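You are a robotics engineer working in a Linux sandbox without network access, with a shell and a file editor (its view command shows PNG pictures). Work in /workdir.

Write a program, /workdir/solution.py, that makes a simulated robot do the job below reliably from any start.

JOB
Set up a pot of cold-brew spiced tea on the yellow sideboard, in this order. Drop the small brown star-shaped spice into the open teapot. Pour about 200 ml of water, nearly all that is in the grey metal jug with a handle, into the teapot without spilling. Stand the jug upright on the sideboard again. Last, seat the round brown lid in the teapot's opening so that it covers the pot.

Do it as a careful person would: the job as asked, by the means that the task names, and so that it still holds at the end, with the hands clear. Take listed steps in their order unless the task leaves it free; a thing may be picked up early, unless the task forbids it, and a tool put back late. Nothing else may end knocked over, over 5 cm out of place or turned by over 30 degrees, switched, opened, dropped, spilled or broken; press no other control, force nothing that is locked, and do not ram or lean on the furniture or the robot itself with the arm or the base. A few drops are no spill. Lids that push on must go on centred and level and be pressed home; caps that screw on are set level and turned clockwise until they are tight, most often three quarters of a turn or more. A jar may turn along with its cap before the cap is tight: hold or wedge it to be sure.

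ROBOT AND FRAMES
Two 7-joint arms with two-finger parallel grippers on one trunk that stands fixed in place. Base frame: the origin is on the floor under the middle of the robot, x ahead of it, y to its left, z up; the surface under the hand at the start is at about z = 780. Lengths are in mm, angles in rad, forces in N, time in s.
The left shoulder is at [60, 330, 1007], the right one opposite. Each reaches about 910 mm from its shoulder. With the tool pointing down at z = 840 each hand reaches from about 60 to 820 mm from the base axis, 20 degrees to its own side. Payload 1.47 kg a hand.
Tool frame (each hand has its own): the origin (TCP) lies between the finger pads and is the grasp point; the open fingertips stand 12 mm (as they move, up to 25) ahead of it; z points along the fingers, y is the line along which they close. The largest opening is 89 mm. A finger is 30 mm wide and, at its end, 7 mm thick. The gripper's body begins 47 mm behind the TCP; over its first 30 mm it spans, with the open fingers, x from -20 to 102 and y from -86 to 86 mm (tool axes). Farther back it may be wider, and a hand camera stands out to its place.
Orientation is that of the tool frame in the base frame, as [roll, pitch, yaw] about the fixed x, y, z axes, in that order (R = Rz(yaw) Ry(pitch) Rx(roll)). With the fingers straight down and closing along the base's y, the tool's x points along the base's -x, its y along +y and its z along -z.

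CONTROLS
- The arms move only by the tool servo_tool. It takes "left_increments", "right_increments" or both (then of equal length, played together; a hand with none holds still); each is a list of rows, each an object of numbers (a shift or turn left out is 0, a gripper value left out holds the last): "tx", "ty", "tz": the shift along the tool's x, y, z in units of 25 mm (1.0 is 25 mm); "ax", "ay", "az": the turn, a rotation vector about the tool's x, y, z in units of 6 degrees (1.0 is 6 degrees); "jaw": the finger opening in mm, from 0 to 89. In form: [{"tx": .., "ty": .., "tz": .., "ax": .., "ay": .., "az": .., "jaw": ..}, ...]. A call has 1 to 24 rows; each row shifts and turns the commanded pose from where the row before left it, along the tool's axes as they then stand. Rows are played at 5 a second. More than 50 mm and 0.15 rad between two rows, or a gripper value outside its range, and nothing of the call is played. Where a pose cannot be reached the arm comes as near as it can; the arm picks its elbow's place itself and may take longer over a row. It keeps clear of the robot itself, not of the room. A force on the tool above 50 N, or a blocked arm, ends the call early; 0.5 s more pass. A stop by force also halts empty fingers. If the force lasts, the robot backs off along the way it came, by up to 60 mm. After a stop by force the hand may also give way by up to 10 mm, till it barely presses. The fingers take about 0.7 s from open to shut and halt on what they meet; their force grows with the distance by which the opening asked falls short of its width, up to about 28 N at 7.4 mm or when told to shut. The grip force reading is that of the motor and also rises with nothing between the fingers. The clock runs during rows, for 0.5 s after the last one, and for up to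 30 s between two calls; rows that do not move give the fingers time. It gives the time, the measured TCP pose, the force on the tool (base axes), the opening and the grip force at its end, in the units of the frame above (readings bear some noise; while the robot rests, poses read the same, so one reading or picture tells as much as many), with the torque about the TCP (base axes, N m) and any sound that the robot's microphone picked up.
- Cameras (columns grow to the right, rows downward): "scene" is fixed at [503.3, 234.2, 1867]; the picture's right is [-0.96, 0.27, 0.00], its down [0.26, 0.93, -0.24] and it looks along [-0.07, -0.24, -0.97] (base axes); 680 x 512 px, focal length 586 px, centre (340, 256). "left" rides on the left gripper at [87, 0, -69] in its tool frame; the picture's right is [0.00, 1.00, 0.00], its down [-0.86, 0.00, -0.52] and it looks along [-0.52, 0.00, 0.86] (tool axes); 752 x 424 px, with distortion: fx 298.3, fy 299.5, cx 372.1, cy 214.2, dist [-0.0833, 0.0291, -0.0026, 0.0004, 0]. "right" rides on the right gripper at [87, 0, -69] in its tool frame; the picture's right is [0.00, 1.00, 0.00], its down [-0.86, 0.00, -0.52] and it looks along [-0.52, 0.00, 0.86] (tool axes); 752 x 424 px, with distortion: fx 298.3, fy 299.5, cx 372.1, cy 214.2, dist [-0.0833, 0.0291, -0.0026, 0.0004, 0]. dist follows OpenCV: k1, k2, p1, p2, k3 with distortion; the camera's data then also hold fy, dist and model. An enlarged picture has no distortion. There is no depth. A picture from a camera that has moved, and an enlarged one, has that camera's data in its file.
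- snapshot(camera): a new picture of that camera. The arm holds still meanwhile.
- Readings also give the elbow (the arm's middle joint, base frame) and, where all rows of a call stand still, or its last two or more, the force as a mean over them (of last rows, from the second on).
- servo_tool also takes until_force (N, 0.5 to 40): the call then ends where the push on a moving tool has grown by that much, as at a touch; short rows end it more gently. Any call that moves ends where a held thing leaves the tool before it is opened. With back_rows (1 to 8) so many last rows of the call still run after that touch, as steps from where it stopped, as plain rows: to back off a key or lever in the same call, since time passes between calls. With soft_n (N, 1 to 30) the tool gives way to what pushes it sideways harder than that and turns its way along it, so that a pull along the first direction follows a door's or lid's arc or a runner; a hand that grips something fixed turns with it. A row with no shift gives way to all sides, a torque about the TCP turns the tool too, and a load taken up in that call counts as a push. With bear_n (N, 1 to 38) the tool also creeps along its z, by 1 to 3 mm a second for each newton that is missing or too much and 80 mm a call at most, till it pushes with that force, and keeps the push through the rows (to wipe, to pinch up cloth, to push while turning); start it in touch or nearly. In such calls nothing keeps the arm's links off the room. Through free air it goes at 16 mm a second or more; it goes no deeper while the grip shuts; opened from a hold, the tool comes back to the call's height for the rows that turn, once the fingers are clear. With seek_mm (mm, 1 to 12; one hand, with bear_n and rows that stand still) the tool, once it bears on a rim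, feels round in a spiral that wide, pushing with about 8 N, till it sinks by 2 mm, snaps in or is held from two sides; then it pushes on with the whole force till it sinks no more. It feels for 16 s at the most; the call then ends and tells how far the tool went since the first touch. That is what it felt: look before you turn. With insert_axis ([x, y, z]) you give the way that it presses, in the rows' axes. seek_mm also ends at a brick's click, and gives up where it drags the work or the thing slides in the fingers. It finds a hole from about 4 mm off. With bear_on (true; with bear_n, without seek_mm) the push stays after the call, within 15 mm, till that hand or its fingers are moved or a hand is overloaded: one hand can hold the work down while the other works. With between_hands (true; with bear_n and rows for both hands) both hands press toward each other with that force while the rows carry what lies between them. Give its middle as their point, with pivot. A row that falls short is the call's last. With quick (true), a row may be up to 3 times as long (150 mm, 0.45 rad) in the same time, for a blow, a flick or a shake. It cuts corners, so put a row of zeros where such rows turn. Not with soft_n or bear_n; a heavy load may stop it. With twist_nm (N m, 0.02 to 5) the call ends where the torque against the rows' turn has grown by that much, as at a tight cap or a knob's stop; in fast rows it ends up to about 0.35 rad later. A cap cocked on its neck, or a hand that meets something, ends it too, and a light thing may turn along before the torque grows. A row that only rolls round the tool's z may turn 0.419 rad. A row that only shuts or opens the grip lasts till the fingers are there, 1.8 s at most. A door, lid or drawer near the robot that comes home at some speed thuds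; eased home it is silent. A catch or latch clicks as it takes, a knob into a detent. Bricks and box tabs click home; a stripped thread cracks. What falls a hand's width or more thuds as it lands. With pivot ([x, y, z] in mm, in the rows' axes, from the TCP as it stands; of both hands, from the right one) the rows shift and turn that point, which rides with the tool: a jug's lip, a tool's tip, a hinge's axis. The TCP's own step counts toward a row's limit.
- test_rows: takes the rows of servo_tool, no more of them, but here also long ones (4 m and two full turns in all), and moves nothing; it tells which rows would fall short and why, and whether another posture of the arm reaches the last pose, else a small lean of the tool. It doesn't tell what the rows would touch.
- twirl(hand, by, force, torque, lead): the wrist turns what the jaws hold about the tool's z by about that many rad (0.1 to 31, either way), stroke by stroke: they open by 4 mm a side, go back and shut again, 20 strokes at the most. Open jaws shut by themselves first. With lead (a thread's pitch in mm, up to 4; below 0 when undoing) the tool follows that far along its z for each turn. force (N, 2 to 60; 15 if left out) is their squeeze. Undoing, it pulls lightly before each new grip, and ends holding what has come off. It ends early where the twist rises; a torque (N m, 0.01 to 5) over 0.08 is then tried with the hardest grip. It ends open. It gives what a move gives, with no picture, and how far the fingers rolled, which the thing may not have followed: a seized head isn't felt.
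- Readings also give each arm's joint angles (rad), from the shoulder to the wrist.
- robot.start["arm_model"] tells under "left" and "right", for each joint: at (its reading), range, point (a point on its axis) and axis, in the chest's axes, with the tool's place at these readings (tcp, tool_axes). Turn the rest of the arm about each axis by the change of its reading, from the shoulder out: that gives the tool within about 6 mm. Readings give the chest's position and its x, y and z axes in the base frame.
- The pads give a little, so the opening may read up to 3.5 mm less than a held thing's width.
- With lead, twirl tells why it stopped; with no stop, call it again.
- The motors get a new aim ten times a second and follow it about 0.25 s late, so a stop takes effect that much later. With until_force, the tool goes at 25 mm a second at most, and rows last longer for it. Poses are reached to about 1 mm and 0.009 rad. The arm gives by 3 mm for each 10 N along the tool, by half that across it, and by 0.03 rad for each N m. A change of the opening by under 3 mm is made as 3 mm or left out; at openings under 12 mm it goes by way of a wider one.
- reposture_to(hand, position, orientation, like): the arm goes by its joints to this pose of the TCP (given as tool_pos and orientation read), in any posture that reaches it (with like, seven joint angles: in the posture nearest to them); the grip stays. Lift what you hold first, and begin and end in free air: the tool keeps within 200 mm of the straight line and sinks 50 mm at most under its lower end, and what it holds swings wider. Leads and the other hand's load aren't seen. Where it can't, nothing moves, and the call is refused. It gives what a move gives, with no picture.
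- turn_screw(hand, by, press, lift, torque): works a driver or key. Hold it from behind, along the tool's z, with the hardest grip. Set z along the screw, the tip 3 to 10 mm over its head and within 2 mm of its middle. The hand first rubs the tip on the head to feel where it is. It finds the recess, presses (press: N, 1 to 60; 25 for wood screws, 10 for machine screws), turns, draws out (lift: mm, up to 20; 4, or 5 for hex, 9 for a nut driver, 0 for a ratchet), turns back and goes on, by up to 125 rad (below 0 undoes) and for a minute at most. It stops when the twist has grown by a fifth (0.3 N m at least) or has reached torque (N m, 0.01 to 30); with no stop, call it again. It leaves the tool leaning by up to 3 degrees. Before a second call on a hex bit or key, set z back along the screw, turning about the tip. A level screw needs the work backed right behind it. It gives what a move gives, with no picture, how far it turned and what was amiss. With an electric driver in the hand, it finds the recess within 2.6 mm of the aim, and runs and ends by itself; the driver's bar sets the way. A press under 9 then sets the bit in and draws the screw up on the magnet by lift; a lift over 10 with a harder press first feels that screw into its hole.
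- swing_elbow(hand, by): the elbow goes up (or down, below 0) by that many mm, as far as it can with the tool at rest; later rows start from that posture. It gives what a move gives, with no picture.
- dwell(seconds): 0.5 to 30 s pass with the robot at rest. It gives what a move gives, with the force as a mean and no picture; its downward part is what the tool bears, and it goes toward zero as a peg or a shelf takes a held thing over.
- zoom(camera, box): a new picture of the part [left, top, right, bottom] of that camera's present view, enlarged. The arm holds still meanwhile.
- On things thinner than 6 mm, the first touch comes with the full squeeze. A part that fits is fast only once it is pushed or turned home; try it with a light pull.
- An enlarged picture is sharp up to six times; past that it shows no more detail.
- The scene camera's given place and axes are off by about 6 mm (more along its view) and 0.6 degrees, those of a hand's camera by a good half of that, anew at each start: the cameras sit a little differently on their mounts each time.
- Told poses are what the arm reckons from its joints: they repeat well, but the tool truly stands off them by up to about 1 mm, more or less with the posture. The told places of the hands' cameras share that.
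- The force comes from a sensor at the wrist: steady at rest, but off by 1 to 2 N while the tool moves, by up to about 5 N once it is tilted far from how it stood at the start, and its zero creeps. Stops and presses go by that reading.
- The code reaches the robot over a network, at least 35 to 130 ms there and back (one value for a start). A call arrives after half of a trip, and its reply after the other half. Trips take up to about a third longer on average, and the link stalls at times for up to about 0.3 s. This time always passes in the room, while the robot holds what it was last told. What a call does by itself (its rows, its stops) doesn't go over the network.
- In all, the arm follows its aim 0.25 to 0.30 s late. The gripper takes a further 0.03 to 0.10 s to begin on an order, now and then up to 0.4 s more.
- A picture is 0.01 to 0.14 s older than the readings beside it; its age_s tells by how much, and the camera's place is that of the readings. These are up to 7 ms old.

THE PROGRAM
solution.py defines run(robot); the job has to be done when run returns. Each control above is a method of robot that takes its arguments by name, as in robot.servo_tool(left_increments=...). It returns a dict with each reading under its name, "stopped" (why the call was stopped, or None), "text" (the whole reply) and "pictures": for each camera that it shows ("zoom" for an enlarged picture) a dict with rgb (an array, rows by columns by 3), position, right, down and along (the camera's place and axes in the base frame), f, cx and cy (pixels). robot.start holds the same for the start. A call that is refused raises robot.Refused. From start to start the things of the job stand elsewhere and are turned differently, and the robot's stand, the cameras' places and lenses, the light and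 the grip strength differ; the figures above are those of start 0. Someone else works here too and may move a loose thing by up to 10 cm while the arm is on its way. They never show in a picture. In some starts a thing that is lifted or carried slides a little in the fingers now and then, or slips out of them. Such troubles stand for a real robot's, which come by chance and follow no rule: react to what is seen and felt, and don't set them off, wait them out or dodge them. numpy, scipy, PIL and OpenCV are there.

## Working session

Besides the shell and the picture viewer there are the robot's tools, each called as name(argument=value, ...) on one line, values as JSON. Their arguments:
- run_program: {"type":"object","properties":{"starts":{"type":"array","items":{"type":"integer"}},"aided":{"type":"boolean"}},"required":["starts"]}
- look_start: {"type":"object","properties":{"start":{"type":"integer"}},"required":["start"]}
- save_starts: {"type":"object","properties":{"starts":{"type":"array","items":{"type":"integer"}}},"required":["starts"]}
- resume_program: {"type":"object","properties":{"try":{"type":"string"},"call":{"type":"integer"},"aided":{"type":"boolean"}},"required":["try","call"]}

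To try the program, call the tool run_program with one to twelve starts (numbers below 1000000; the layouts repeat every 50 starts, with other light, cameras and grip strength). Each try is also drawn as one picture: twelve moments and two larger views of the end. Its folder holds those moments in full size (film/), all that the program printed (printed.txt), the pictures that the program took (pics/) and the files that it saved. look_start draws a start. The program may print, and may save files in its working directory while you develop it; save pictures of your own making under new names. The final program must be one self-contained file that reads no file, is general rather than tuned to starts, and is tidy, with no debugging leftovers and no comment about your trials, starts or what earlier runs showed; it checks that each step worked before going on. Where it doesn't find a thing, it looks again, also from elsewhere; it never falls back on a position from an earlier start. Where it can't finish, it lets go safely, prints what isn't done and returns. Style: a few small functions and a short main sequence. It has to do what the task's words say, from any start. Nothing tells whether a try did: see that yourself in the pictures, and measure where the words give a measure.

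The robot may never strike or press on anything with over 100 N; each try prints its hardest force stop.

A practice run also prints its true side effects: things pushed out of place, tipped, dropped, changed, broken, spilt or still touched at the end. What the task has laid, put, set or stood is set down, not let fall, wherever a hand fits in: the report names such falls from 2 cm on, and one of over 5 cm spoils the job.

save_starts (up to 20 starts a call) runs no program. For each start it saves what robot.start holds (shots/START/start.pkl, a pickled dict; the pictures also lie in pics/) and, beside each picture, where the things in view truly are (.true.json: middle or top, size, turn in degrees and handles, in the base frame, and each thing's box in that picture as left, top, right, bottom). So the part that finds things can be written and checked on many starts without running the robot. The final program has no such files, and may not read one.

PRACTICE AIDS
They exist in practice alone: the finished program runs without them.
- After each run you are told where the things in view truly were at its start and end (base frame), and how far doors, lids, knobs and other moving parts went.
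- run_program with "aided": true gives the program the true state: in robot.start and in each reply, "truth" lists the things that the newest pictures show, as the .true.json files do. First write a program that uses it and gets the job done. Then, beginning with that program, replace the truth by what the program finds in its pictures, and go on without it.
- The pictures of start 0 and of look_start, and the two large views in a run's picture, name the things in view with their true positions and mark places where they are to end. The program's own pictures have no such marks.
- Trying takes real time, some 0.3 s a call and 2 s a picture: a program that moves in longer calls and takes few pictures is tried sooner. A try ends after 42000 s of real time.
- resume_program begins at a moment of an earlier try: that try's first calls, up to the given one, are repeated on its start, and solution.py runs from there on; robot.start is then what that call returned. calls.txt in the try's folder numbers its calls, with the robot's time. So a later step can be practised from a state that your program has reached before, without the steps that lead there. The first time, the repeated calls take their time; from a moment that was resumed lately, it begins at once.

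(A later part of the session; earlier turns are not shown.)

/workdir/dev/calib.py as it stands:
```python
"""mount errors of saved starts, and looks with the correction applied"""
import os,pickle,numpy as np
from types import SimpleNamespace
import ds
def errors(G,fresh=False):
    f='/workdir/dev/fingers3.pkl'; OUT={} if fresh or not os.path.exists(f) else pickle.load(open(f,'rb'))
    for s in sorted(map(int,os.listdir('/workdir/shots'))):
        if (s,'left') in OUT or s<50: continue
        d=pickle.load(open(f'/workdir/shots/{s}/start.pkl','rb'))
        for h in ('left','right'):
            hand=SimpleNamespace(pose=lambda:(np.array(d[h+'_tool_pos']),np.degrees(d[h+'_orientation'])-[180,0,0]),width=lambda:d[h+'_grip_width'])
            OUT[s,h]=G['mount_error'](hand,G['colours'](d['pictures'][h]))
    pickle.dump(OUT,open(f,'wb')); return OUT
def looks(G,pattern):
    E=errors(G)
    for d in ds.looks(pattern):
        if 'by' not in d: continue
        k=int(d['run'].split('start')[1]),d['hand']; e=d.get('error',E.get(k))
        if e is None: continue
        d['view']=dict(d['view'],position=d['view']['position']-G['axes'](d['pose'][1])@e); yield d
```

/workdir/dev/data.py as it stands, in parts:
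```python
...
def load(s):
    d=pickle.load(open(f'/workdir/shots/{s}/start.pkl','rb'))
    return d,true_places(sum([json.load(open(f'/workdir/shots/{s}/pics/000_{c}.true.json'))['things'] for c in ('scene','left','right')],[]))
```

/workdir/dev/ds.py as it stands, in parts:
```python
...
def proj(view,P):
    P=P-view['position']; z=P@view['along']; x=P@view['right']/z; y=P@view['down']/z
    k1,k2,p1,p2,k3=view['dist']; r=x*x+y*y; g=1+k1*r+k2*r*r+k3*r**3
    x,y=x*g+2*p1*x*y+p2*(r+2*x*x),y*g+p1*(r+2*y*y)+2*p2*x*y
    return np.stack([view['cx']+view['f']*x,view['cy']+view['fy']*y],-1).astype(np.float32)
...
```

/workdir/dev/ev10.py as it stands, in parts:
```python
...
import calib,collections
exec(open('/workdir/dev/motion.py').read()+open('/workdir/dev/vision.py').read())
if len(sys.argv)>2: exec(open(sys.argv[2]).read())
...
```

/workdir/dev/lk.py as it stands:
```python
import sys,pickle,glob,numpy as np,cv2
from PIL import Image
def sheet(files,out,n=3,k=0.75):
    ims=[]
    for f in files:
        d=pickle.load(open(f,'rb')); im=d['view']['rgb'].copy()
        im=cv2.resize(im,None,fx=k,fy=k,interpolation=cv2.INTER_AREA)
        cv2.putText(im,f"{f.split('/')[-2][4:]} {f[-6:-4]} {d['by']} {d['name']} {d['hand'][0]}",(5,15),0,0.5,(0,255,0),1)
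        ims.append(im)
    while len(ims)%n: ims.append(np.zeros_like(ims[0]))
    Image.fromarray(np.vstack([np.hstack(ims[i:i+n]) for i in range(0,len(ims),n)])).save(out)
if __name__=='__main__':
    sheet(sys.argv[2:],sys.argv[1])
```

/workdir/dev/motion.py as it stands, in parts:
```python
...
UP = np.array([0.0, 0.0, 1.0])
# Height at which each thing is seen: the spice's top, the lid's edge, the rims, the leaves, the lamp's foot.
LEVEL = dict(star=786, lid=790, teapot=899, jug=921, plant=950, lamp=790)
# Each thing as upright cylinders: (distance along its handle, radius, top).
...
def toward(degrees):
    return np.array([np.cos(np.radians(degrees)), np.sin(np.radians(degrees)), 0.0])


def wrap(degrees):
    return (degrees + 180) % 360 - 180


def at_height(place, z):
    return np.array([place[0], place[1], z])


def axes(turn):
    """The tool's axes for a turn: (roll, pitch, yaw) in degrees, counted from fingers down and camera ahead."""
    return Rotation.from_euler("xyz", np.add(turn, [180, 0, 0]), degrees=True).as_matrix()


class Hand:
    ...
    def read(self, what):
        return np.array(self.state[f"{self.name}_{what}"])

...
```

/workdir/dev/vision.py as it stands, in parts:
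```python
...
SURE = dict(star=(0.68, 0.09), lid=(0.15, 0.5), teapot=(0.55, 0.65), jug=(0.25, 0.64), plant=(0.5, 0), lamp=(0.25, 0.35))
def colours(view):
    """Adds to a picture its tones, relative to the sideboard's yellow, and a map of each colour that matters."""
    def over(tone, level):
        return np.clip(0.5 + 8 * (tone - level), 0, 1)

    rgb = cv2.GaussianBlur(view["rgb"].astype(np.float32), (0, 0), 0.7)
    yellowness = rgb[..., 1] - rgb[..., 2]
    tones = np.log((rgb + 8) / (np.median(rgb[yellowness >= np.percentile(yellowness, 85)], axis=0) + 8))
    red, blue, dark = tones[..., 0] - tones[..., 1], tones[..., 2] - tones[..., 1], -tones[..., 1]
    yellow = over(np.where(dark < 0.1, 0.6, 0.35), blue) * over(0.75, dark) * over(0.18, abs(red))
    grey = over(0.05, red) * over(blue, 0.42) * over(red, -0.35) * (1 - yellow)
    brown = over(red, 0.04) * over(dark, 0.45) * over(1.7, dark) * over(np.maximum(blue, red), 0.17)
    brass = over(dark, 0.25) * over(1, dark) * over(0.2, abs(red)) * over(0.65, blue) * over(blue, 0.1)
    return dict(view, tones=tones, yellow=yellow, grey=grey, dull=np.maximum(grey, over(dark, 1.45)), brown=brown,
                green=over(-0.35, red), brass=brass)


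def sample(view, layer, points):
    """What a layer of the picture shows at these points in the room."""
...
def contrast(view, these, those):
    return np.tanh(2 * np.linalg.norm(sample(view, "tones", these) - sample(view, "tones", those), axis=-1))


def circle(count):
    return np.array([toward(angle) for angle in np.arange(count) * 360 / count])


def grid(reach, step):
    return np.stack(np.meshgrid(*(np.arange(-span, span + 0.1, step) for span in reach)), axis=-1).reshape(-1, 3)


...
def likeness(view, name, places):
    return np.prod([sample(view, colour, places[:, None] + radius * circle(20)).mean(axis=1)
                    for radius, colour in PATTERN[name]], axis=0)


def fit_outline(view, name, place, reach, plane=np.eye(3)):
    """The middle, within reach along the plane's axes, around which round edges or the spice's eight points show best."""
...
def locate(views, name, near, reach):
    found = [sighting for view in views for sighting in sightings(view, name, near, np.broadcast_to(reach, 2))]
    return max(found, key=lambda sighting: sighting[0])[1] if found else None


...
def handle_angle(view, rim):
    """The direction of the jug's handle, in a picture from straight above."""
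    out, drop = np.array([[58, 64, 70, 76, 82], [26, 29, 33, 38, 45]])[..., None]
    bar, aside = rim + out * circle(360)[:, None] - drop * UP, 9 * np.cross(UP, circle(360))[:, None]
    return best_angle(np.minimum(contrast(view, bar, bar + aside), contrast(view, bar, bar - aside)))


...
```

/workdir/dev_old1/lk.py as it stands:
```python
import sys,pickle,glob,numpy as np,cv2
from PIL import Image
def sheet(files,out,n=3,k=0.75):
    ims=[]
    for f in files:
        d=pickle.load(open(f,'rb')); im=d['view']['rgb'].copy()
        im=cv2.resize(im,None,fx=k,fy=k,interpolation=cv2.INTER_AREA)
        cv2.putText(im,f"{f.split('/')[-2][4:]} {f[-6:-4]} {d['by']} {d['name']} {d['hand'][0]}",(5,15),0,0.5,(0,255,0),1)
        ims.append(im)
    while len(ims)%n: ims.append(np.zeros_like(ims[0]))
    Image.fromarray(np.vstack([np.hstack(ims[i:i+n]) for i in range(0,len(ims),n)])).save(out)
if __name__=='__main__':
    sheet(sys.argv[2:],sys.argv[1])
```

View /tmp/a.png

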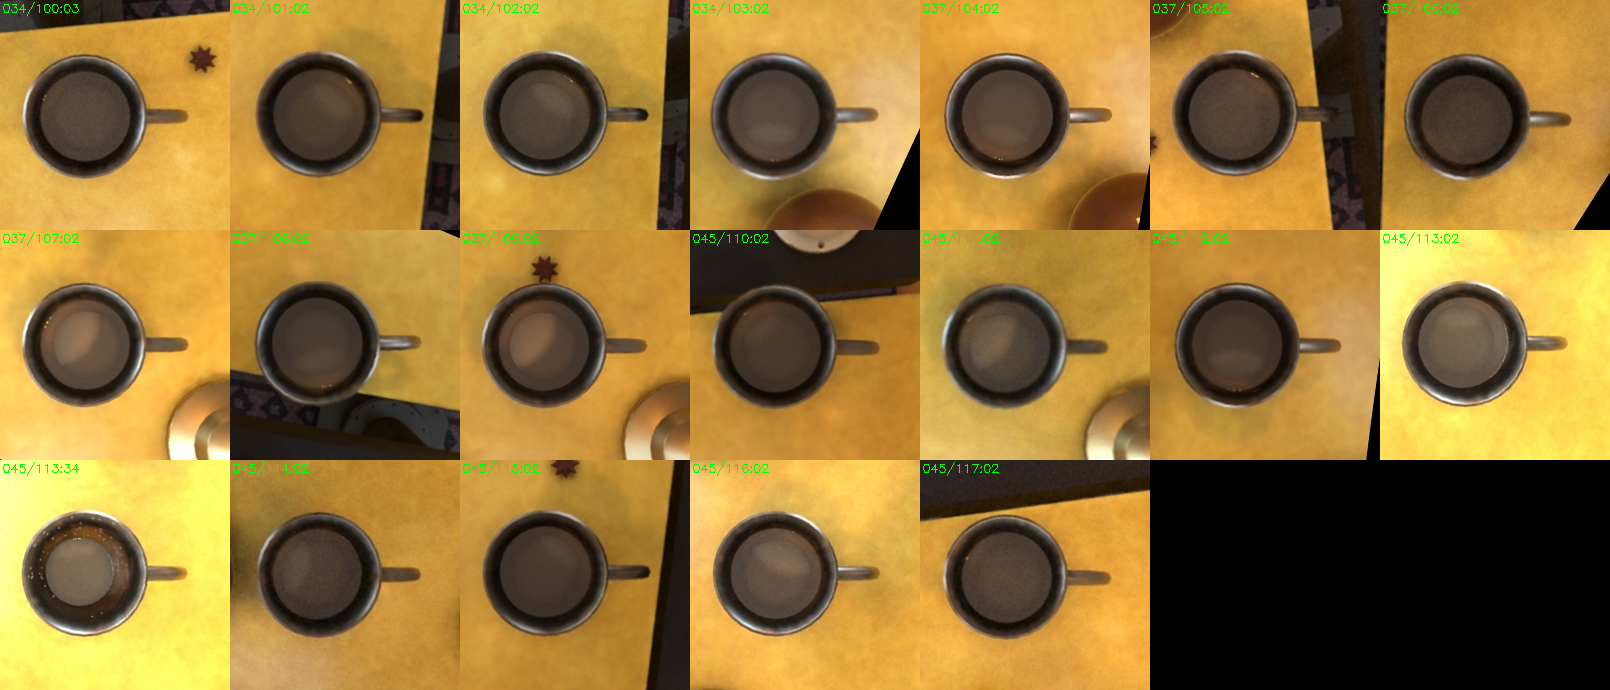

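```bash
cd /workdir; python3 - <<'E'
p='/workdir/dev/vision.py'; s=open(p).read()
s=s.replace('''    yellowness = rgb[..., 1] - rgb[..., 2]
''','''    rgb[..., 0] = np.maximum(rgb[..., 0], 1.33 * rgb[..., 1] * (rgb[..., 0] > 248))  # red clips first in bright light
    yellowness = rgb[..., 1] - rgb[..., 2]
''')
s=s.replace('green=over(-0.35, red), brass=brass)','green=over(-0.35, red), brass=brass, pewter=grey * over(1.25, dark))')
s=s.replace('''    return best_angle(np.minimum(contrast(view, bar, bar + aside), contrast(view, bar, bar - aside)))''','''    ridge = np.minimum(contrast(view, bar, bar + aside), contrast(view, bar, bar - aside))
    return best_angle(ridge * sample(view, "pewter", bar))''')
open(p,'w').write(s)
p='/workdir/dev/motion.py'; s=open(p).read()
s=s.replace('teapot=899, jug','teapot=893, jug'); open(p,'w').write(s)
E
cat > dev/ev11.py <<'E'
"""survey: scores of the true things and of the best false candidates"""
import sys; sys.path.insert(0,'/workdir/dev')
from ds import *
import calib,collections
exec(open('/workdir/dev/motion.py').read()+open('/workdir/dev/vision.py').read())
if len(sys.argv)>2: exec(open(sys.argv[2]).read())
def cands(view,name):
    places = at_height((475,-40), LEVEL[name]) + grid((325,520, 0), 5)
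    fit = likeness(view, name, places)
    for _ in range(5):
        rough = places[fit.argmax()]
        fit[np.linalg.norm(places - rough, axis=1) < 35] = 0
        place, outline = fit_outline(view, name, rough, (6, 6, 0) if name == "star" else (8, 8, 6))
        colour, ray = likeness(view, name, place[None])[0], place - view["position"]
        yield colour,outline, place + ray * (LEVEL[name] - place[2]) / ray[2]
T=collections.defaultdict(dict); F=collections.defaultdict(list); n=collections.Counter()
for d in calib.looks(globals(),sys.argv[1]):
    if d['by']!='survey': continue
    if d['hand']=='left' and abs(d['pose'][0][1]-150)<5: n[d['run']]+=1
    if n[d['run']] not in (1,4): continue
    v=colours(d['view'])
    for name in LEVEL:
        if name not in d['true']: continue
        c=d['true'][name][0]; there=abs(c[2]-LEVEL[name])<7 and d['true'][name][2]<3; key=d['id'][:-3],n[d['run']]
        if there: T[name].setdefault(key,[])
        for col,o,p in cands(v,name):
            e=np.linalg.norm((p-c)[:2])
            if there and e<(40 if name=='plant' else 20): T[name][key].append((col,o,e))
            elif e>60: F[name].append((col,o,d['id'],p.round()))
for name in LEVEL:
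    S=SURE[name]; m=lambda x:min(x[0]/S[0],x[1]/(S[1]+1e-9))
    B=sorted([(max(L,key=m) if L else (0,0,0))+(k,) for k,L in T[name].items()],key=m)
    print(name,S,len(B),'err',np.percentile([b[2] for b in B],[50,90,100]))
    for b in B[:3]+sorted(B)[:3]: print('   true  %.2f %.2f %.0f'%b[:3],b[3])
    for b in sorted(F[name],key=m)[-4:]: print('   false %.2f %.2f'%b[:2],*b[2:])
pickle.dump((T,F),open('/tmp/tf.pkl','wb'))
E
(python3 dev/ev11.py 'runs/027_* runs/031_* runs/034_* runs/037_* runs/04[45]_*' > /tmp/ev11.txt 2>&1 &) ; python3 - <<'E'
import sys; sys.path.insert(0,'/workdir/dev')
from ds import *
exec(open('/workdir/dev/motion.py').read()+open('/workdir/dev/vision.py').read())
def best_angle(fit):
    f=gaussian_filter1d(fit.sum(axis=1), 3, mode="wrap"); a=f.argmax(); return a,f.max(),f[abs(wrap(np.arange(360)-a))>20].max()
R=[]
for d in pickle.load(open('/tmp/inspect.pkl','rb')):
    v=colours(d['view']); c,yaw=d['true']['jug'][:2]
    if abs(c[2]-921)>3: continue
    r=locate([v],'jug',c,30); a,f,f2=handle_angle(v,r); R.append((f-f2,f,f2,wrap(a-yaw),likeness(v,'jug',r[None])[0],d['id'],(r-c)@toward(yaw)))
for r in sorted(R)[:5]+sorted(R,key=lambda r:r[4])[:4]: print(np.array(r[:5]),r[5])
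print(max(abs(r[3]) for r in R), np.mean([r[6] for r in R]),np.std([r[6] for r in R]))
E
sleep 200; cat /tmp/ev11.txt
```

```text
[ 1.05  2.52  1.47 -1.    0.62] 044/108:08
[ 1.1   2.45  1.35 -1.    0.62] 044/108:02
[ 1.11  2.5   1.39 -1.    0.61] 037/108:02
[ 1.16  2.55  1.39 -1.    0.62] 044/108:11
[ 1.19  2.51  1.32 -1.    0.6 ] 037/108:11
[1.27 2.56 1.29 0.   0.39] 044/108:22
[2.26 2.26 0.   1.   0.46] 045/110:46
[2.17 2.54 0.37 1.   0.51] 037/108:29
[ 2.29  2.29  0.   -1.    0.52] 045/116:22
2.0 2.552788690378696 1.0820995311978674
star (0.68, 0.09) 47 err [2.5  4.74 7.91]
   true  0.46 0.21 4 ('031/50', 1)
   true  0.90 0.22 2 ('034/100', 1)
   true  0.99 0.18 4 ('027/59', 1)
   true  0.46 0.21 4 ('031/50', 1)
   true  0.90 0.22 2 ('034/100', 1)
   true  0.99 0.18 4 ('027/59', 1)
   false 0.60 0.07 037/105:01 [298.  68. 786.]
   false 0.58 0.08 044/105:01 [297.  68. 786.]
   false 0.62 0.08 027/64:01 [658. 118. 786.]
   false 0.58 0.09 031/77:17 [563. 108. 786.]
lid (0.15, 0.5) 81 err [3.21 6.31 9.04]
   true  0.00 0.00 0 ('031/77', 4)
   true  0.83 0.58 3 ('027/63', 1)
   true  0.76 0.58 2 ('045/111', 4)
   true  0.00 0.00 0 ('031/77', 4)
   true  0.64 0.83 1 ('037/103', 4)
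   true  0.64 0.83 1 ('034/103', 1)
   false 0.17 0.39 034/103:21 [619. 117. 790.]
   false 0.18 0.40 045/115:20 [ 562. -192.  790.]
   false 0.19 0.41 045/115:00 [ 561. -190.  790.]
   false 0.21 0.42 027/65:00 [ 563. -195.  790.]
teapot (0.55, 0.65) 81 err [2.12 3.51 5.78]
   true  0.85 0.75 3 ('037/105', 4)
   true  0.85 0.75 0 ('045/111', 4)
   true  0.80 0.76 2 ('044/105', 4)
   true  0.80 0.76 2 ('044/105', 4)
   true  0.85 0.75 0 ('045/111', 4)
   true  0.85 0.75 3 ('037/105', 4)
   false 0.45 0.55 037/105:21 [ 212. -342.  893.]
   false 0.45 0.57 044/104:01 [ 211. -337.  893.]
   false 0.45 0.57 037/104:01 [ 212. -335.  893.]
   false 0.47 0.56 027/69:01 [ 210. -338.  893.]
jug (0.25, 0.64) 79 err [3.   4.94 8.98]
   true  0.93 0.75 1 ('027/57', 1)
   true  0.36 0.76 1 ('027/60', 1)
   true  0.72 0.76 2 ('027/66', 1)
   true  0.36 0.88 3 ('044/108', 4)
   true  0.36 0.76 1 ('027/60', 1)
   true  0.38 0.79 4 ('045/110', 4)
   false 0.22 0.48 037/104:17 [345.  84. 921.]
   false 0.22 0.48 037/103:20 [248. 406. 921.]
   false 0.20 0.49 031/77:14 [349.  11. 921.]
   false 0.47 0.51 027/57:00 [315. 157. 921.]
plant (0.5, 0) 81 err [11.86 18.1  36.33]
   true  0.64 0.52 36 ('045/112', 4)
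   true  0.64 0.58 14 ('031/73', 1)
   true  0.68 0.56 14 ('027/66', 1)
   true  0.64 0.52 36 ('045/112', 4)
   true  0.64 0.58 14 ('031/73', 1)
   true  0.68 0.56 14 ('027/66', 1)
   false 0.72 0.52 037/106:00 [642. 479. 950.]
   false 0.72 0.57 031/76:00 [641. 488. 950.]
   false 0.77 0.50 031/75:16 [593. 481. 950.]
   false 0.78 0.59 031/76:16 [643. 484. 950.]
lamp (0.25, 0.35) 81 err [ 3.49  5.36 12.72]
   true  0.52 0.35 2 ('037/104', 4)
   true  0.50 0.48 3 ('034/101', 1)
   true  0.53 0.48 3 ('034/101', 4)
   true  0.36 0.51 4 ('027/61', 1)
   true  0.37 0.55 3 ('031/74', 1)
   true  0.37 0.57 5 ('027/59', 1)
   false 0.15 0.22 031/77:14 [372. 214. 790.]
   false 0.55 0.22 037/104:20 [ 504. -296.  790.]
   false 0.16 0.36 031/67:00 [ 515. -133.  790.]
   false 0.38 0.25 037/104:17 [ 484. -285.  790.]
```

```bash
cd /workdir; python3 - <<'E'
import sys; sys.path.insert(0,'/workdir/dev')
from ds import *
prev=None; n=set()
for d in looks('runs/026_* runs/027_* runs/030_* runs/031_* runs/034_* runs/037_* runs/04[45]_*'):
    n.add(d['run'])
    if prev and prev['run']==d['run']:
        for k in ('lid','star','teapot','jug'):
            if k in prev['true'] and k in d['true']:
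                a,b=prev['true'][k][0],d['true'][k][0]
                if np.linalg.norm(a-b)>15 and abs(a[2]-b[2])<2 and a[2]<dict(lid=792,star=788,teapot=901,jug=923)[k]:
                    print(d['id'],k,a.round(),b.round(),prev.get('by'),prev.get('name'),round(np.linalg.norm(prev['pose'][0]-a)),'->',d.get('by'),d.get('name'),round(np.linalg.norm(d['pose'][0]-a)), k in prev.get('seen',[]))
    prev=d
print(len(n))
E
```

```text
031/50:20 lid [385. 136. 790.] [409.  81. 790.] close_in lid 110 -> survey None 381 True
031/62:27 lid [337. 142. 790.] [358.  65. 790.] close_in lid 110 -> survey None 382 True
031/67:04 star [394. 182. 786.] [302. 141. 785.] close_in star 92 -> survey None 386 True
031/67:07 lid [246. 118. 790.] [248.  78. 790.] close_in star 177 -> close_in star 105 True
031/67:08 lid [248.  78. 790.] [251.  29. 790.] close_in star 120 -> sight_teapot None 368 True
031/75:20 lid [238. 206. 790.] [249. 134. 790.] close_in lid 110 -> survey None 406 True
031/77:12 lid [309. 214. 790.] [282. 199. 790.] jug_slide None 186 -> survey None 390 True
031/78:04 star [303. -90. 786.] [ 339. -100.  785.] close_in star 90 -> survey None 458 True
031/78:32 lid [320. 213. 790.] [311. 115. 790.] close_in lid 110 -> survey None 388 True
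037/105:32 lid [319. 299. 790.] [345. 387. 790.] close_in lid 110 -> seat_lid None 40 True
56
```

```bash
cd /workdir; for s in 50 62 75 78 67; do echo == $s; grep -v "survey\]" runs/031_start$s/printed.txt | grep -B2 -A2 "Trouble" | cut -c1-170; done; echo; grep -B3 -A3 Trouble runs/037_start102/printed.txt runs/037_start108/printed.txt | cut -c1-190
```

```text
== 50
   [truth] star [634.   1. 793.] -> [614.   8. 793.] yaw 62.0 0.0 tilt 174 t 123.7
lid left [  0.    0.  -45.8]
Trouble: the lid is not in the fingers
   [truth] lid [385. 136. 790.] -> [409.  81. 790.] yaw -70.0 -71.0 tilt 0 t 158.1
lid left [  0.    0.  -50.5]
== 62
   [held] jug [ 17.6 -23.2  65.9] tilt 8 turn [-0.1 -0.4] w 9.9 t 86.5
put back True [ 0.5 -0.  21.5] [ 0.4 -0.2 -6.7]
Trouble: the jug is not firmly in the fingers
   [truth] jug [ 464.1   62.7 1056. ] -> [ 516.2 -211.7  921. ] yaw 65.0 14.0 tilt 0 t 102.6
heading -7 pinch [ 0.   0.  36.5] handle 14.0
--
   [truth] star [631.  61. 793.] -> [630.  66. 814.] yaw -122.0 -127.0 tilt 179 t 166.4
lid left [  0.    0.  -34.2]
Trouble: the lid is not in the fingers
   [truth] lid [337. 142. 790.] -> [358.  65. 790.] yaw 17.0 17.0 tilt 0 t 200.8
lid left [  0.    0.  -41.7]
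== 75
   [truth] star [530. -12. 793.] -> [533. -15. 814.] yaw -134.0 -131.0 tilt 179 t 133.3
lid left [  0.    8.  -34.9]
Trouble: the lid is not in the fingers
   [truth] lid [238. 206. 790.] -> [249. 134. 790.] yaw 35.0 34.0 tilt 0 t 164.7
lid left [  0.    0.  -46.1]
== 78
star right [ 0.   0.  44.7]
Trouble: the spice slipped out
   [truth] star [303. -90. 786.] -> [ 339. -100.  785.] yaw 106.0 77.0 tilt 174 t 42.6
star right [  0.    0.  144.5]
   [stop] 69.4 stopped in row 1 (right hand): the held thing left the tool; the commanded pose is now the measured one
   [stop] 71.5 stopped in row 3 (right hand): the held thing left the tool; the commanded pose is now the measured one
Trouble: stopped in row 3 (right hand): the held thing left the tool; the commanded pose is now the measured one
star right [  0.    0.  144.5]
   [stop] 104.9 stopped in row 3 (right hand): the held thing left the tool; the commanded pose is now the measured one
Trouble: stopped in row 3 (right hand): the held thing left the tool; the commanded pose is now the measured one
star right [  0.    0.  144.4]
   [held] star [ 1.1  0.3 19.2] tilt 159 turn [ -0.1 -20.1] w 28.7 t 142.0
--
   [truth] star [593. 107. 793.] -> [601.  86. 815.] yaw -25.0 -32.0 tilt 179 t 232.0
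lid left [  0.    0.  -24.2]
Trouble: the lid is not in the fingers
   [truth] lid [320. 213. 790.] -> [311. 115. 790.] yaw -104.0 -107.0 tilt 0 t 263.8
lid left [  0.    0.  -40.6]
== 67
star left [  0.   24.  -98.9]
Trouble: stopped (left hand): the held thing left the tool; the commanded pose is now the measured one
   [truth] star [394. 182. 786.] -> [302. 141. 785.] yaw -12.0 -147.0 tilt 174 t 48.7
star left [ 0.  0. 22.]

runs/037_start102/printed.txt-lid left [  0.    0.  -21.2]
runs/037_start102/printed.txt-lid fit [-0.2  2.2 40.5] 0.7398717
runs/037_start102/printed.txt-   [stop] 216.0 stopped in row 5 (left hand): the held thing left the tool; the commanded pose is now the measured one
runs/037_start102/printed.txt:Trouble: stopped in row 5 (left hand): the held thing left the tool; the commanded pose is now the measured one
runs/037_start102/printed.txt-   [survey] 3 lid 2 teapot 2/1d jug 4/-1d plant 8 lamp 7
runs/037_start102/printed.txt-lid left [  0.    0.  -22.3]
runs/037_start102/printed.txt-lid fit [-0.8  2.  40. ] 0.7577757
--
runs/037_start108/printed.txt-   [held] jug [ 13.2 -16.5  83.4] tilt 9 turn [ 0.2 -0.4] w 6.8 t 113.1
runs/037_start108/printed.txt-rim [  0.  -43.5   5.5] 0.23408967 6.8
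runs/037_start108/printed.txt-put back True [ 0.7 -0.7 45.4] [-0.5 -0.3 -6.3]
runs/037_start108/printed.txt:Trouble: the jug is not square in the fingers
runs/037_start108/printed.txt-   [truth] jug [ 295.2 -277.8 1037. ] -> [ 306.4 -278.5  921. ] yaw 68.0 66.0 tilt 0 t 124.2
runs/037_start108/printed.txt-   [survey] 3 lid 5 teapot 5/0d jug 4/0d plant 1 lamp 9
runs/037_start108/printed.txt-heading -6 pinch [ 0.   0.  88.5] handle 66
```

```bash
cd /workdir; python3 dev/lk.py /tmp/a.png runs/045_start112/look{14,16,18}.pkl runs/045_start116/look{15,16,18}.pkl runs/045_start111/look{05,18,26}.pkl runs/045_start114/look{18,25,27}.pkl
```

```text
(no output)
```

View /tmp/a.png

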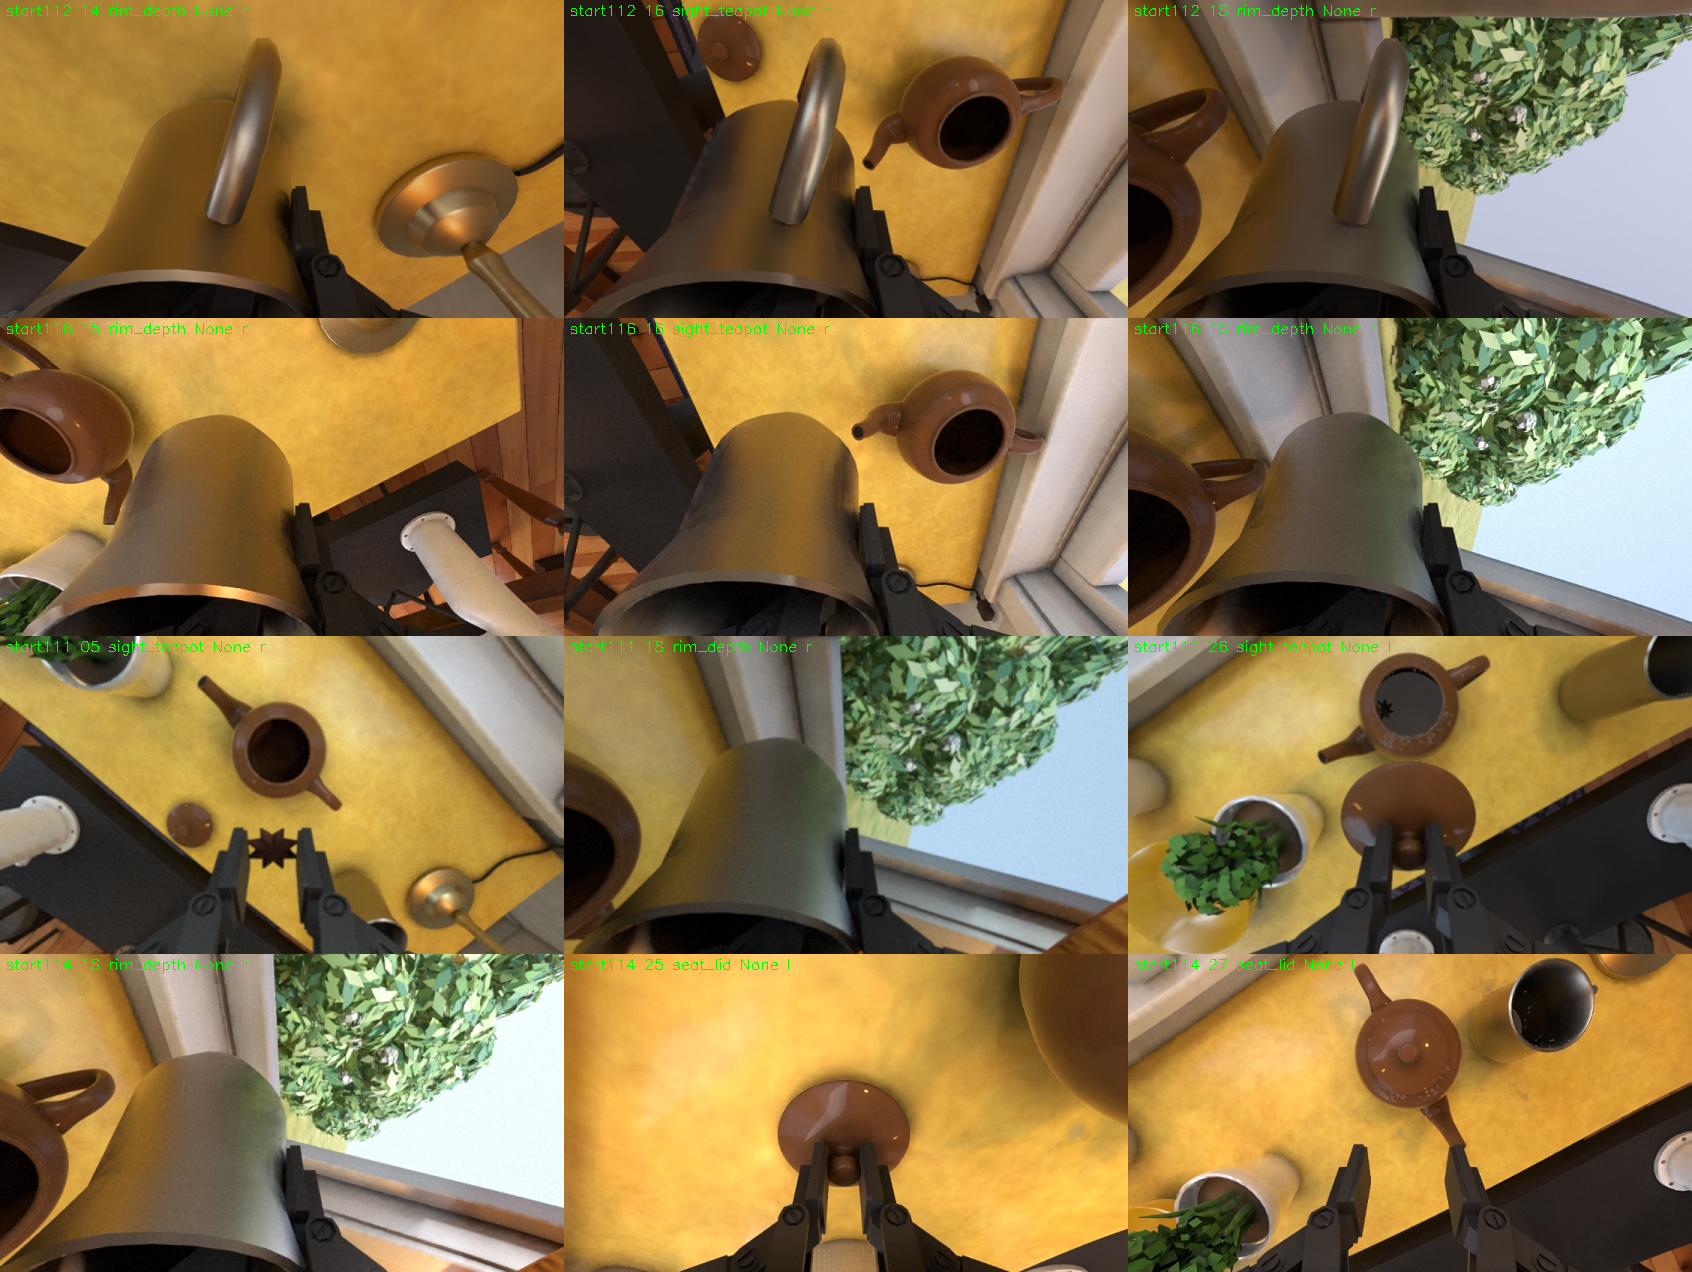

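```bash
cd /workdir; cat > dev/ev12.py <<'E'
import sys; sys.path.insert(0,'/workdir/dev')
from ds import *
import calib
exec(open('/workdir/dev/motion.py').read()+open('/workdir/dev/vision.py').read())
def lid_grip(lid, turn): return lid + 24 * UP - 16 * axes(turn)[:, 2]
E=[]
for d in calib.looks(globals(),sys.argv[1]):
    place,turn=d['pose']; A=axes(turn)
    if d['by']=='close_in': pick=(0,round(turn[1]/8)*8,turn[2])
    if d['by'] in ('rim_depth','jug_slide') and d['id']>'044':
        view=colours(d['view'])
        middles = grid((0, 5, 26), 0.5) + [0, -35, -26]
        arc=39 * np.array([toward(angle) for angle in range(-36, 37, 3)]); arc[:,2]=0.1*arc[:,1]
        edge = middles[:, None] + arc
        outside, inside = (sample(view, "tones", place + (edge + step * UP) @ A.T)[..., 1] for step in (1, -1))
        fit = np.tanh(2 * (outside - inside)).mean(axis=1); m=middles[fit.argmax()]
        extra=''
        if turn[0]<-50:
            c=at_height(d['true']['teapot'][0],893); ring=circle(72); u=proj(view,c+38.5*ring); ok=(u[:,0]>3)&(u[:,1]<420)
            k=contrast(view,(c+36*ring)[None],(c+41*ring)[None])[0]
            extra=np.percentile(wrap(np.arange(72)*5-turn[2]+90)[ok],[0,100]),k[ok].mean().round(2)
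        print(d['id'],m,'%.2f %.2f'%(fit.max(),fit[abs(middles[:,2]-m[2])>3].max()),d['width'],(d['true']['jug'][3]-place)@A,d['true']['jug'][2],'diff %.1f'%(((d['true']['jug'][3]-place)@A)[2]-m[2]),*extra)
    if d['by']=='seat_lid' and place[2]<850 or d['by']=='sight_teapot' and d['up']=='seat_lid':
        view=colours(d['view']); plane=A@axes(pick).T; nom=place-plane@lid_grip(np.zeros(3),pick)
        m,o=fit_outline(view,'lid',nom,(10,8,10),plane); true=d['true']['lid'][0]+10*UP-10*plane[:,2]
        if np.linalg.norm(true-nom)<15: E.append(np.r_[(m-true)@A,(true-nom)@A,o,place[2]>850])
E=np.array(E)
for k in (0,1): print(E[E[:,7]==k].mean(0),E[E[:,7]==k].std(0),E[E[:,7]==k].min(0),E[E[:,7]==k].max(0),sep='\n')
E
python3 dev/ev12.py 'runs/027_* runs/031_* runs/034_* runs/037_* runs/04[45]_*'
```

```text
044/104:14 [  0.  -31.  -39.5] 0.98 0.20 9.2 [ 17.76 -32.4   30.09] 6 diff 69.6
044/104:15 [  0.  -32.  -36.5] 0.98 0.18 8.8 [ 15.   -30.45  32.08] 7 diff 68.6
044/104:17 [  0. -31. -36.] 0.98 0.12 8.8 [ 15.28 -30.46  32.68] 7 diff 68.7
044/104:18 [  0.  -33.  -37.5] 0.92 0.37 8.8 [ 15.39 -30.71  31.48] 59 diff 69.0 [-83.88  36.12] 0.85
044/105:14 [  0.  -31.5 -39.5] 0.99 0.14 9.4 [-18.72 -32.25  29.29] 6 diff 68.8
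044/105:15 [  0. -33. -40.] 0.97 0.12 9.4 [-17.56 -31.92  29.19] 7 diff 69.2
044/105:17 [  0.  -32.  -38.5] 0.99 0.14 9.4 [-18.45 -32.44  30.01] 7 diff 68.5
044/105:18 [  0.  -30.5 -39.5] 0.99 0.47 9.4 [-18.05 -33.24  29.46] 59 diff 69.0 [-90.27  39.73] 0.96
044/106:14 [  0.  -30.5 -39.5] 0.98 0.16 9.1 [ 17.87 -32.85  29.24] 7 diff 68.7
044/106:15 [  0.  -30.5 -39.5] 0.99 0.15 9.1 [ 17.73 -32.51  29.09] 7 diff 68.6
044/106:17 [  0.  -30.  -39.5] 0.96 0.16 9.1 [ 17.78 -32.37  29.71] 7 diff 69.2
044/106:18 [  0.  -30.  -39.5] 0.96 0.17 9.1 [ 17.74 -33.45  29.03] 60 diff 68.5 [-59.7  10.3] 0.72
044/108:14 [  0.  -30.  -44.5] 0.90 0.10 8.4 [ 17.78 -32.15  27.19] 7 diff 71.7
044/108:15 [  0. -30. -45.] 0.84 0.08 8.4 [ 17.69 -31.    27.35] 7 diff 72.4
044/108:17 [  0.  -30.  -40.5] 0.98 0.16 8.4 [ 15.75 -31.25  28.81] 8 diff 69.3
044/108:18 [  0. -31. -38.] 0.95 0.19 8.4 [ 14.05 -30.48  30.51] 59 diff 68.5 [-89.11  40.89] 0.77
045/110:24 [  0. -30. -39.] 0.96 0.15 9.2 [-12.65 -56.05  25.  ] 7 diff 64.0
045/110:25 [  0.  -33.5 -49. ] 0.14 0.06 8.0 [-13.93 -41.04  94.7 ] 11 diff 143.7
045/110:31 [  0.  -30.5 -38.5] 0.99 0.27 9.2 [-17.85 -32.78  29.65] 6 diff 68.1
045/110:32 [  0.  -40.  -15.5] 0.81 0.24 10.8 [-17.62 -27.55  52.42] 2 diff 67.9
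045/110:38 [  0. -31. -38.] 0.99 0.29 9.2 [-18.   -31.92  28.89] 7 diff 66.9
045/110:39 [  0.  -30.5 -37.5] 1.00 0.19 9.2 [-17.63 -32.18  29.36] 7 diff 66.9
045/110:41 [  0.  -31.5 -37.5] 0.99 0.08 9.2 [-17.6  -32.93  29.85] 7 diff 67.3
045/110:42 [  0.  -32.  -37.5] 0.99 0.20 9.2 [-17.34 -34.28  29.07] 60 diff 66.6 [-91.59  38.41] 0.54
045/111:14 [  0.  -31.5 -38.5] 0.98 0.14 9.2 [-18.03 -31.86  29.02] 7 diff 67.5
045/111:15 [  0.  -31.5 -38. ] 0.97 0.14 9.2 [-17.41 -31.79  29.28] 7 diff 67.3
045/111:17 [  0. -32. -38.] 0.97 0.09 9.2 [-17.64 -31.68  29.33] 7 diff 67.3
045/111:18 [  0.  -31.5 -38. ] 0.97 0.26 9.2 [-18.09 -31.91  29.77] 60 diff 67.8 [-82.91  32.09] 1.0
045/112:14 [  0.  -30.  -40.5] 0.98 0.12 9.3 [ 17.62 -32.23  29.32] 7 diff 69.8
045/112:15 [  0.  -30.  -40.5] 0.98 0.17 9.3 [ 17.89 -32.12  29.05] 7 diff 69.6
045/112:17 [  0.  -30.  -41.5] 0.95 0.13 9.3 [ 17.88 -32.18  29.12] 7 diff 70.6
045/112:18 [  0. -30. -41.] 0.94 0.20 9.3 [ 17.4  -32.51  28.97] 60 diff 70.0 [-73.37  21.63] 0.97
045/113:20 [  0. -32. -38.] 1.00 0.27 8.5 [-18.69 -30.1   28.29] 6 diff 66.3
045/113:21 [  0.  -31.5 -38. ] 1.00 0.09 8.5 [-18.35 -29.51  29.25] 7 diff 67.2
045/113:23 [  0. -31. -38.] 0.99 0.11 8.5 [-18.11 -29.77  28.39] 7 diff 66.4
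045/113:24 [  0.  -31.5 -38. ] 0.99 0.29 8.5 [-18.36 -30.44  28.06] 60 diff 66.1 [-70.89  24.11] 0.92
045/114:14 [  0. -30. -39.] 0.92 0.10 9.2 [-17.68 -32.02  30.22] 6 diff 69.2
045/114:15 [  0.  -30.5 -38.5] 0.91 0.10 9.2 [-17.19 -31.4   29.75] 7 diff 68.3
045/114:17 [  0.  -30.5 -39. ] 0.91 0.14 9.2 [-17.3  -32.47  29.4 ] 7 diff 68.4
045/114:18 [  0. -30. -39.] 0.86 0.18 9.2 [-17.7  -32.84  29.72] 60 diff 68.7 [-67.51  17.49] 1.0
045/115:14 [  0.  -30.  -41.5] 0.92 0.13 8.8 [ 16.76 -32.49  28.15] 7 diff 69.7
045/115:15 [  0. -30. -41.] 0.95 0.18 8.8 [ 16.9  -32.48  28.38] 7 diff 69.4
045/115:17 [  0. -30. -41.] 0.98 0.13 8.8 [ 16.99 -31.5   28.32] 7 diff 69.3
045/115:18 [  0.  -30.  -40.5] 0.95 0.20 8.8 [ 17.42 -31.22  28.28] 60 diff 68.8 [-86.19  33.81] 1.0
045/116:14 [  0. -31. -40.] 1.00 0.17 9.6 [-19.67 -33.97  28.71] 6 diff 68.7
045/116:15 [  0.  -30.  -39.5] 0.99 0.09 9.6 [-19.99 -34.1   28.67] 7 diff 68.2
045/116:17 [  0.  -31.5 -36.5] 0.98 0.06 10.0 [-18.55 -33.39  33.01] 6 diff 69.5
045/116:18 [  0.  -32.5 -37. ] 0.97 0.18 10.0 [-17.83 -34.44  32.41] 59 diff 69.4 [-86.7  38.3] 0.96
[-0.25  0.    1.55 -0.81 -0.18  0.53  0.73  0.  ]
[0.87 0.61 0.64 3.02 0.49 0.6  0.06 0.  ]
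[-1.52 -1.27  0.15 -4.93 -1.17 -0.4   0.59  0.  ]
[1.99 1.13 3.29 5.86 0.78 2.38 0.81 0.  ]
[-0.85 -0.08  1.67 -0.48  0.01  0.37  0.77  1.  ]
[0.69 0.65 0.83 2.41 0.54 0.92 0.04 0.  ]
[-2.28 -1.31 -1.01 -5.02 -1.01 -1.34  0.65  1.  ]
[0.82 1.22 3.28 5.32 1.9  3.51 0.83 1.  ]
```

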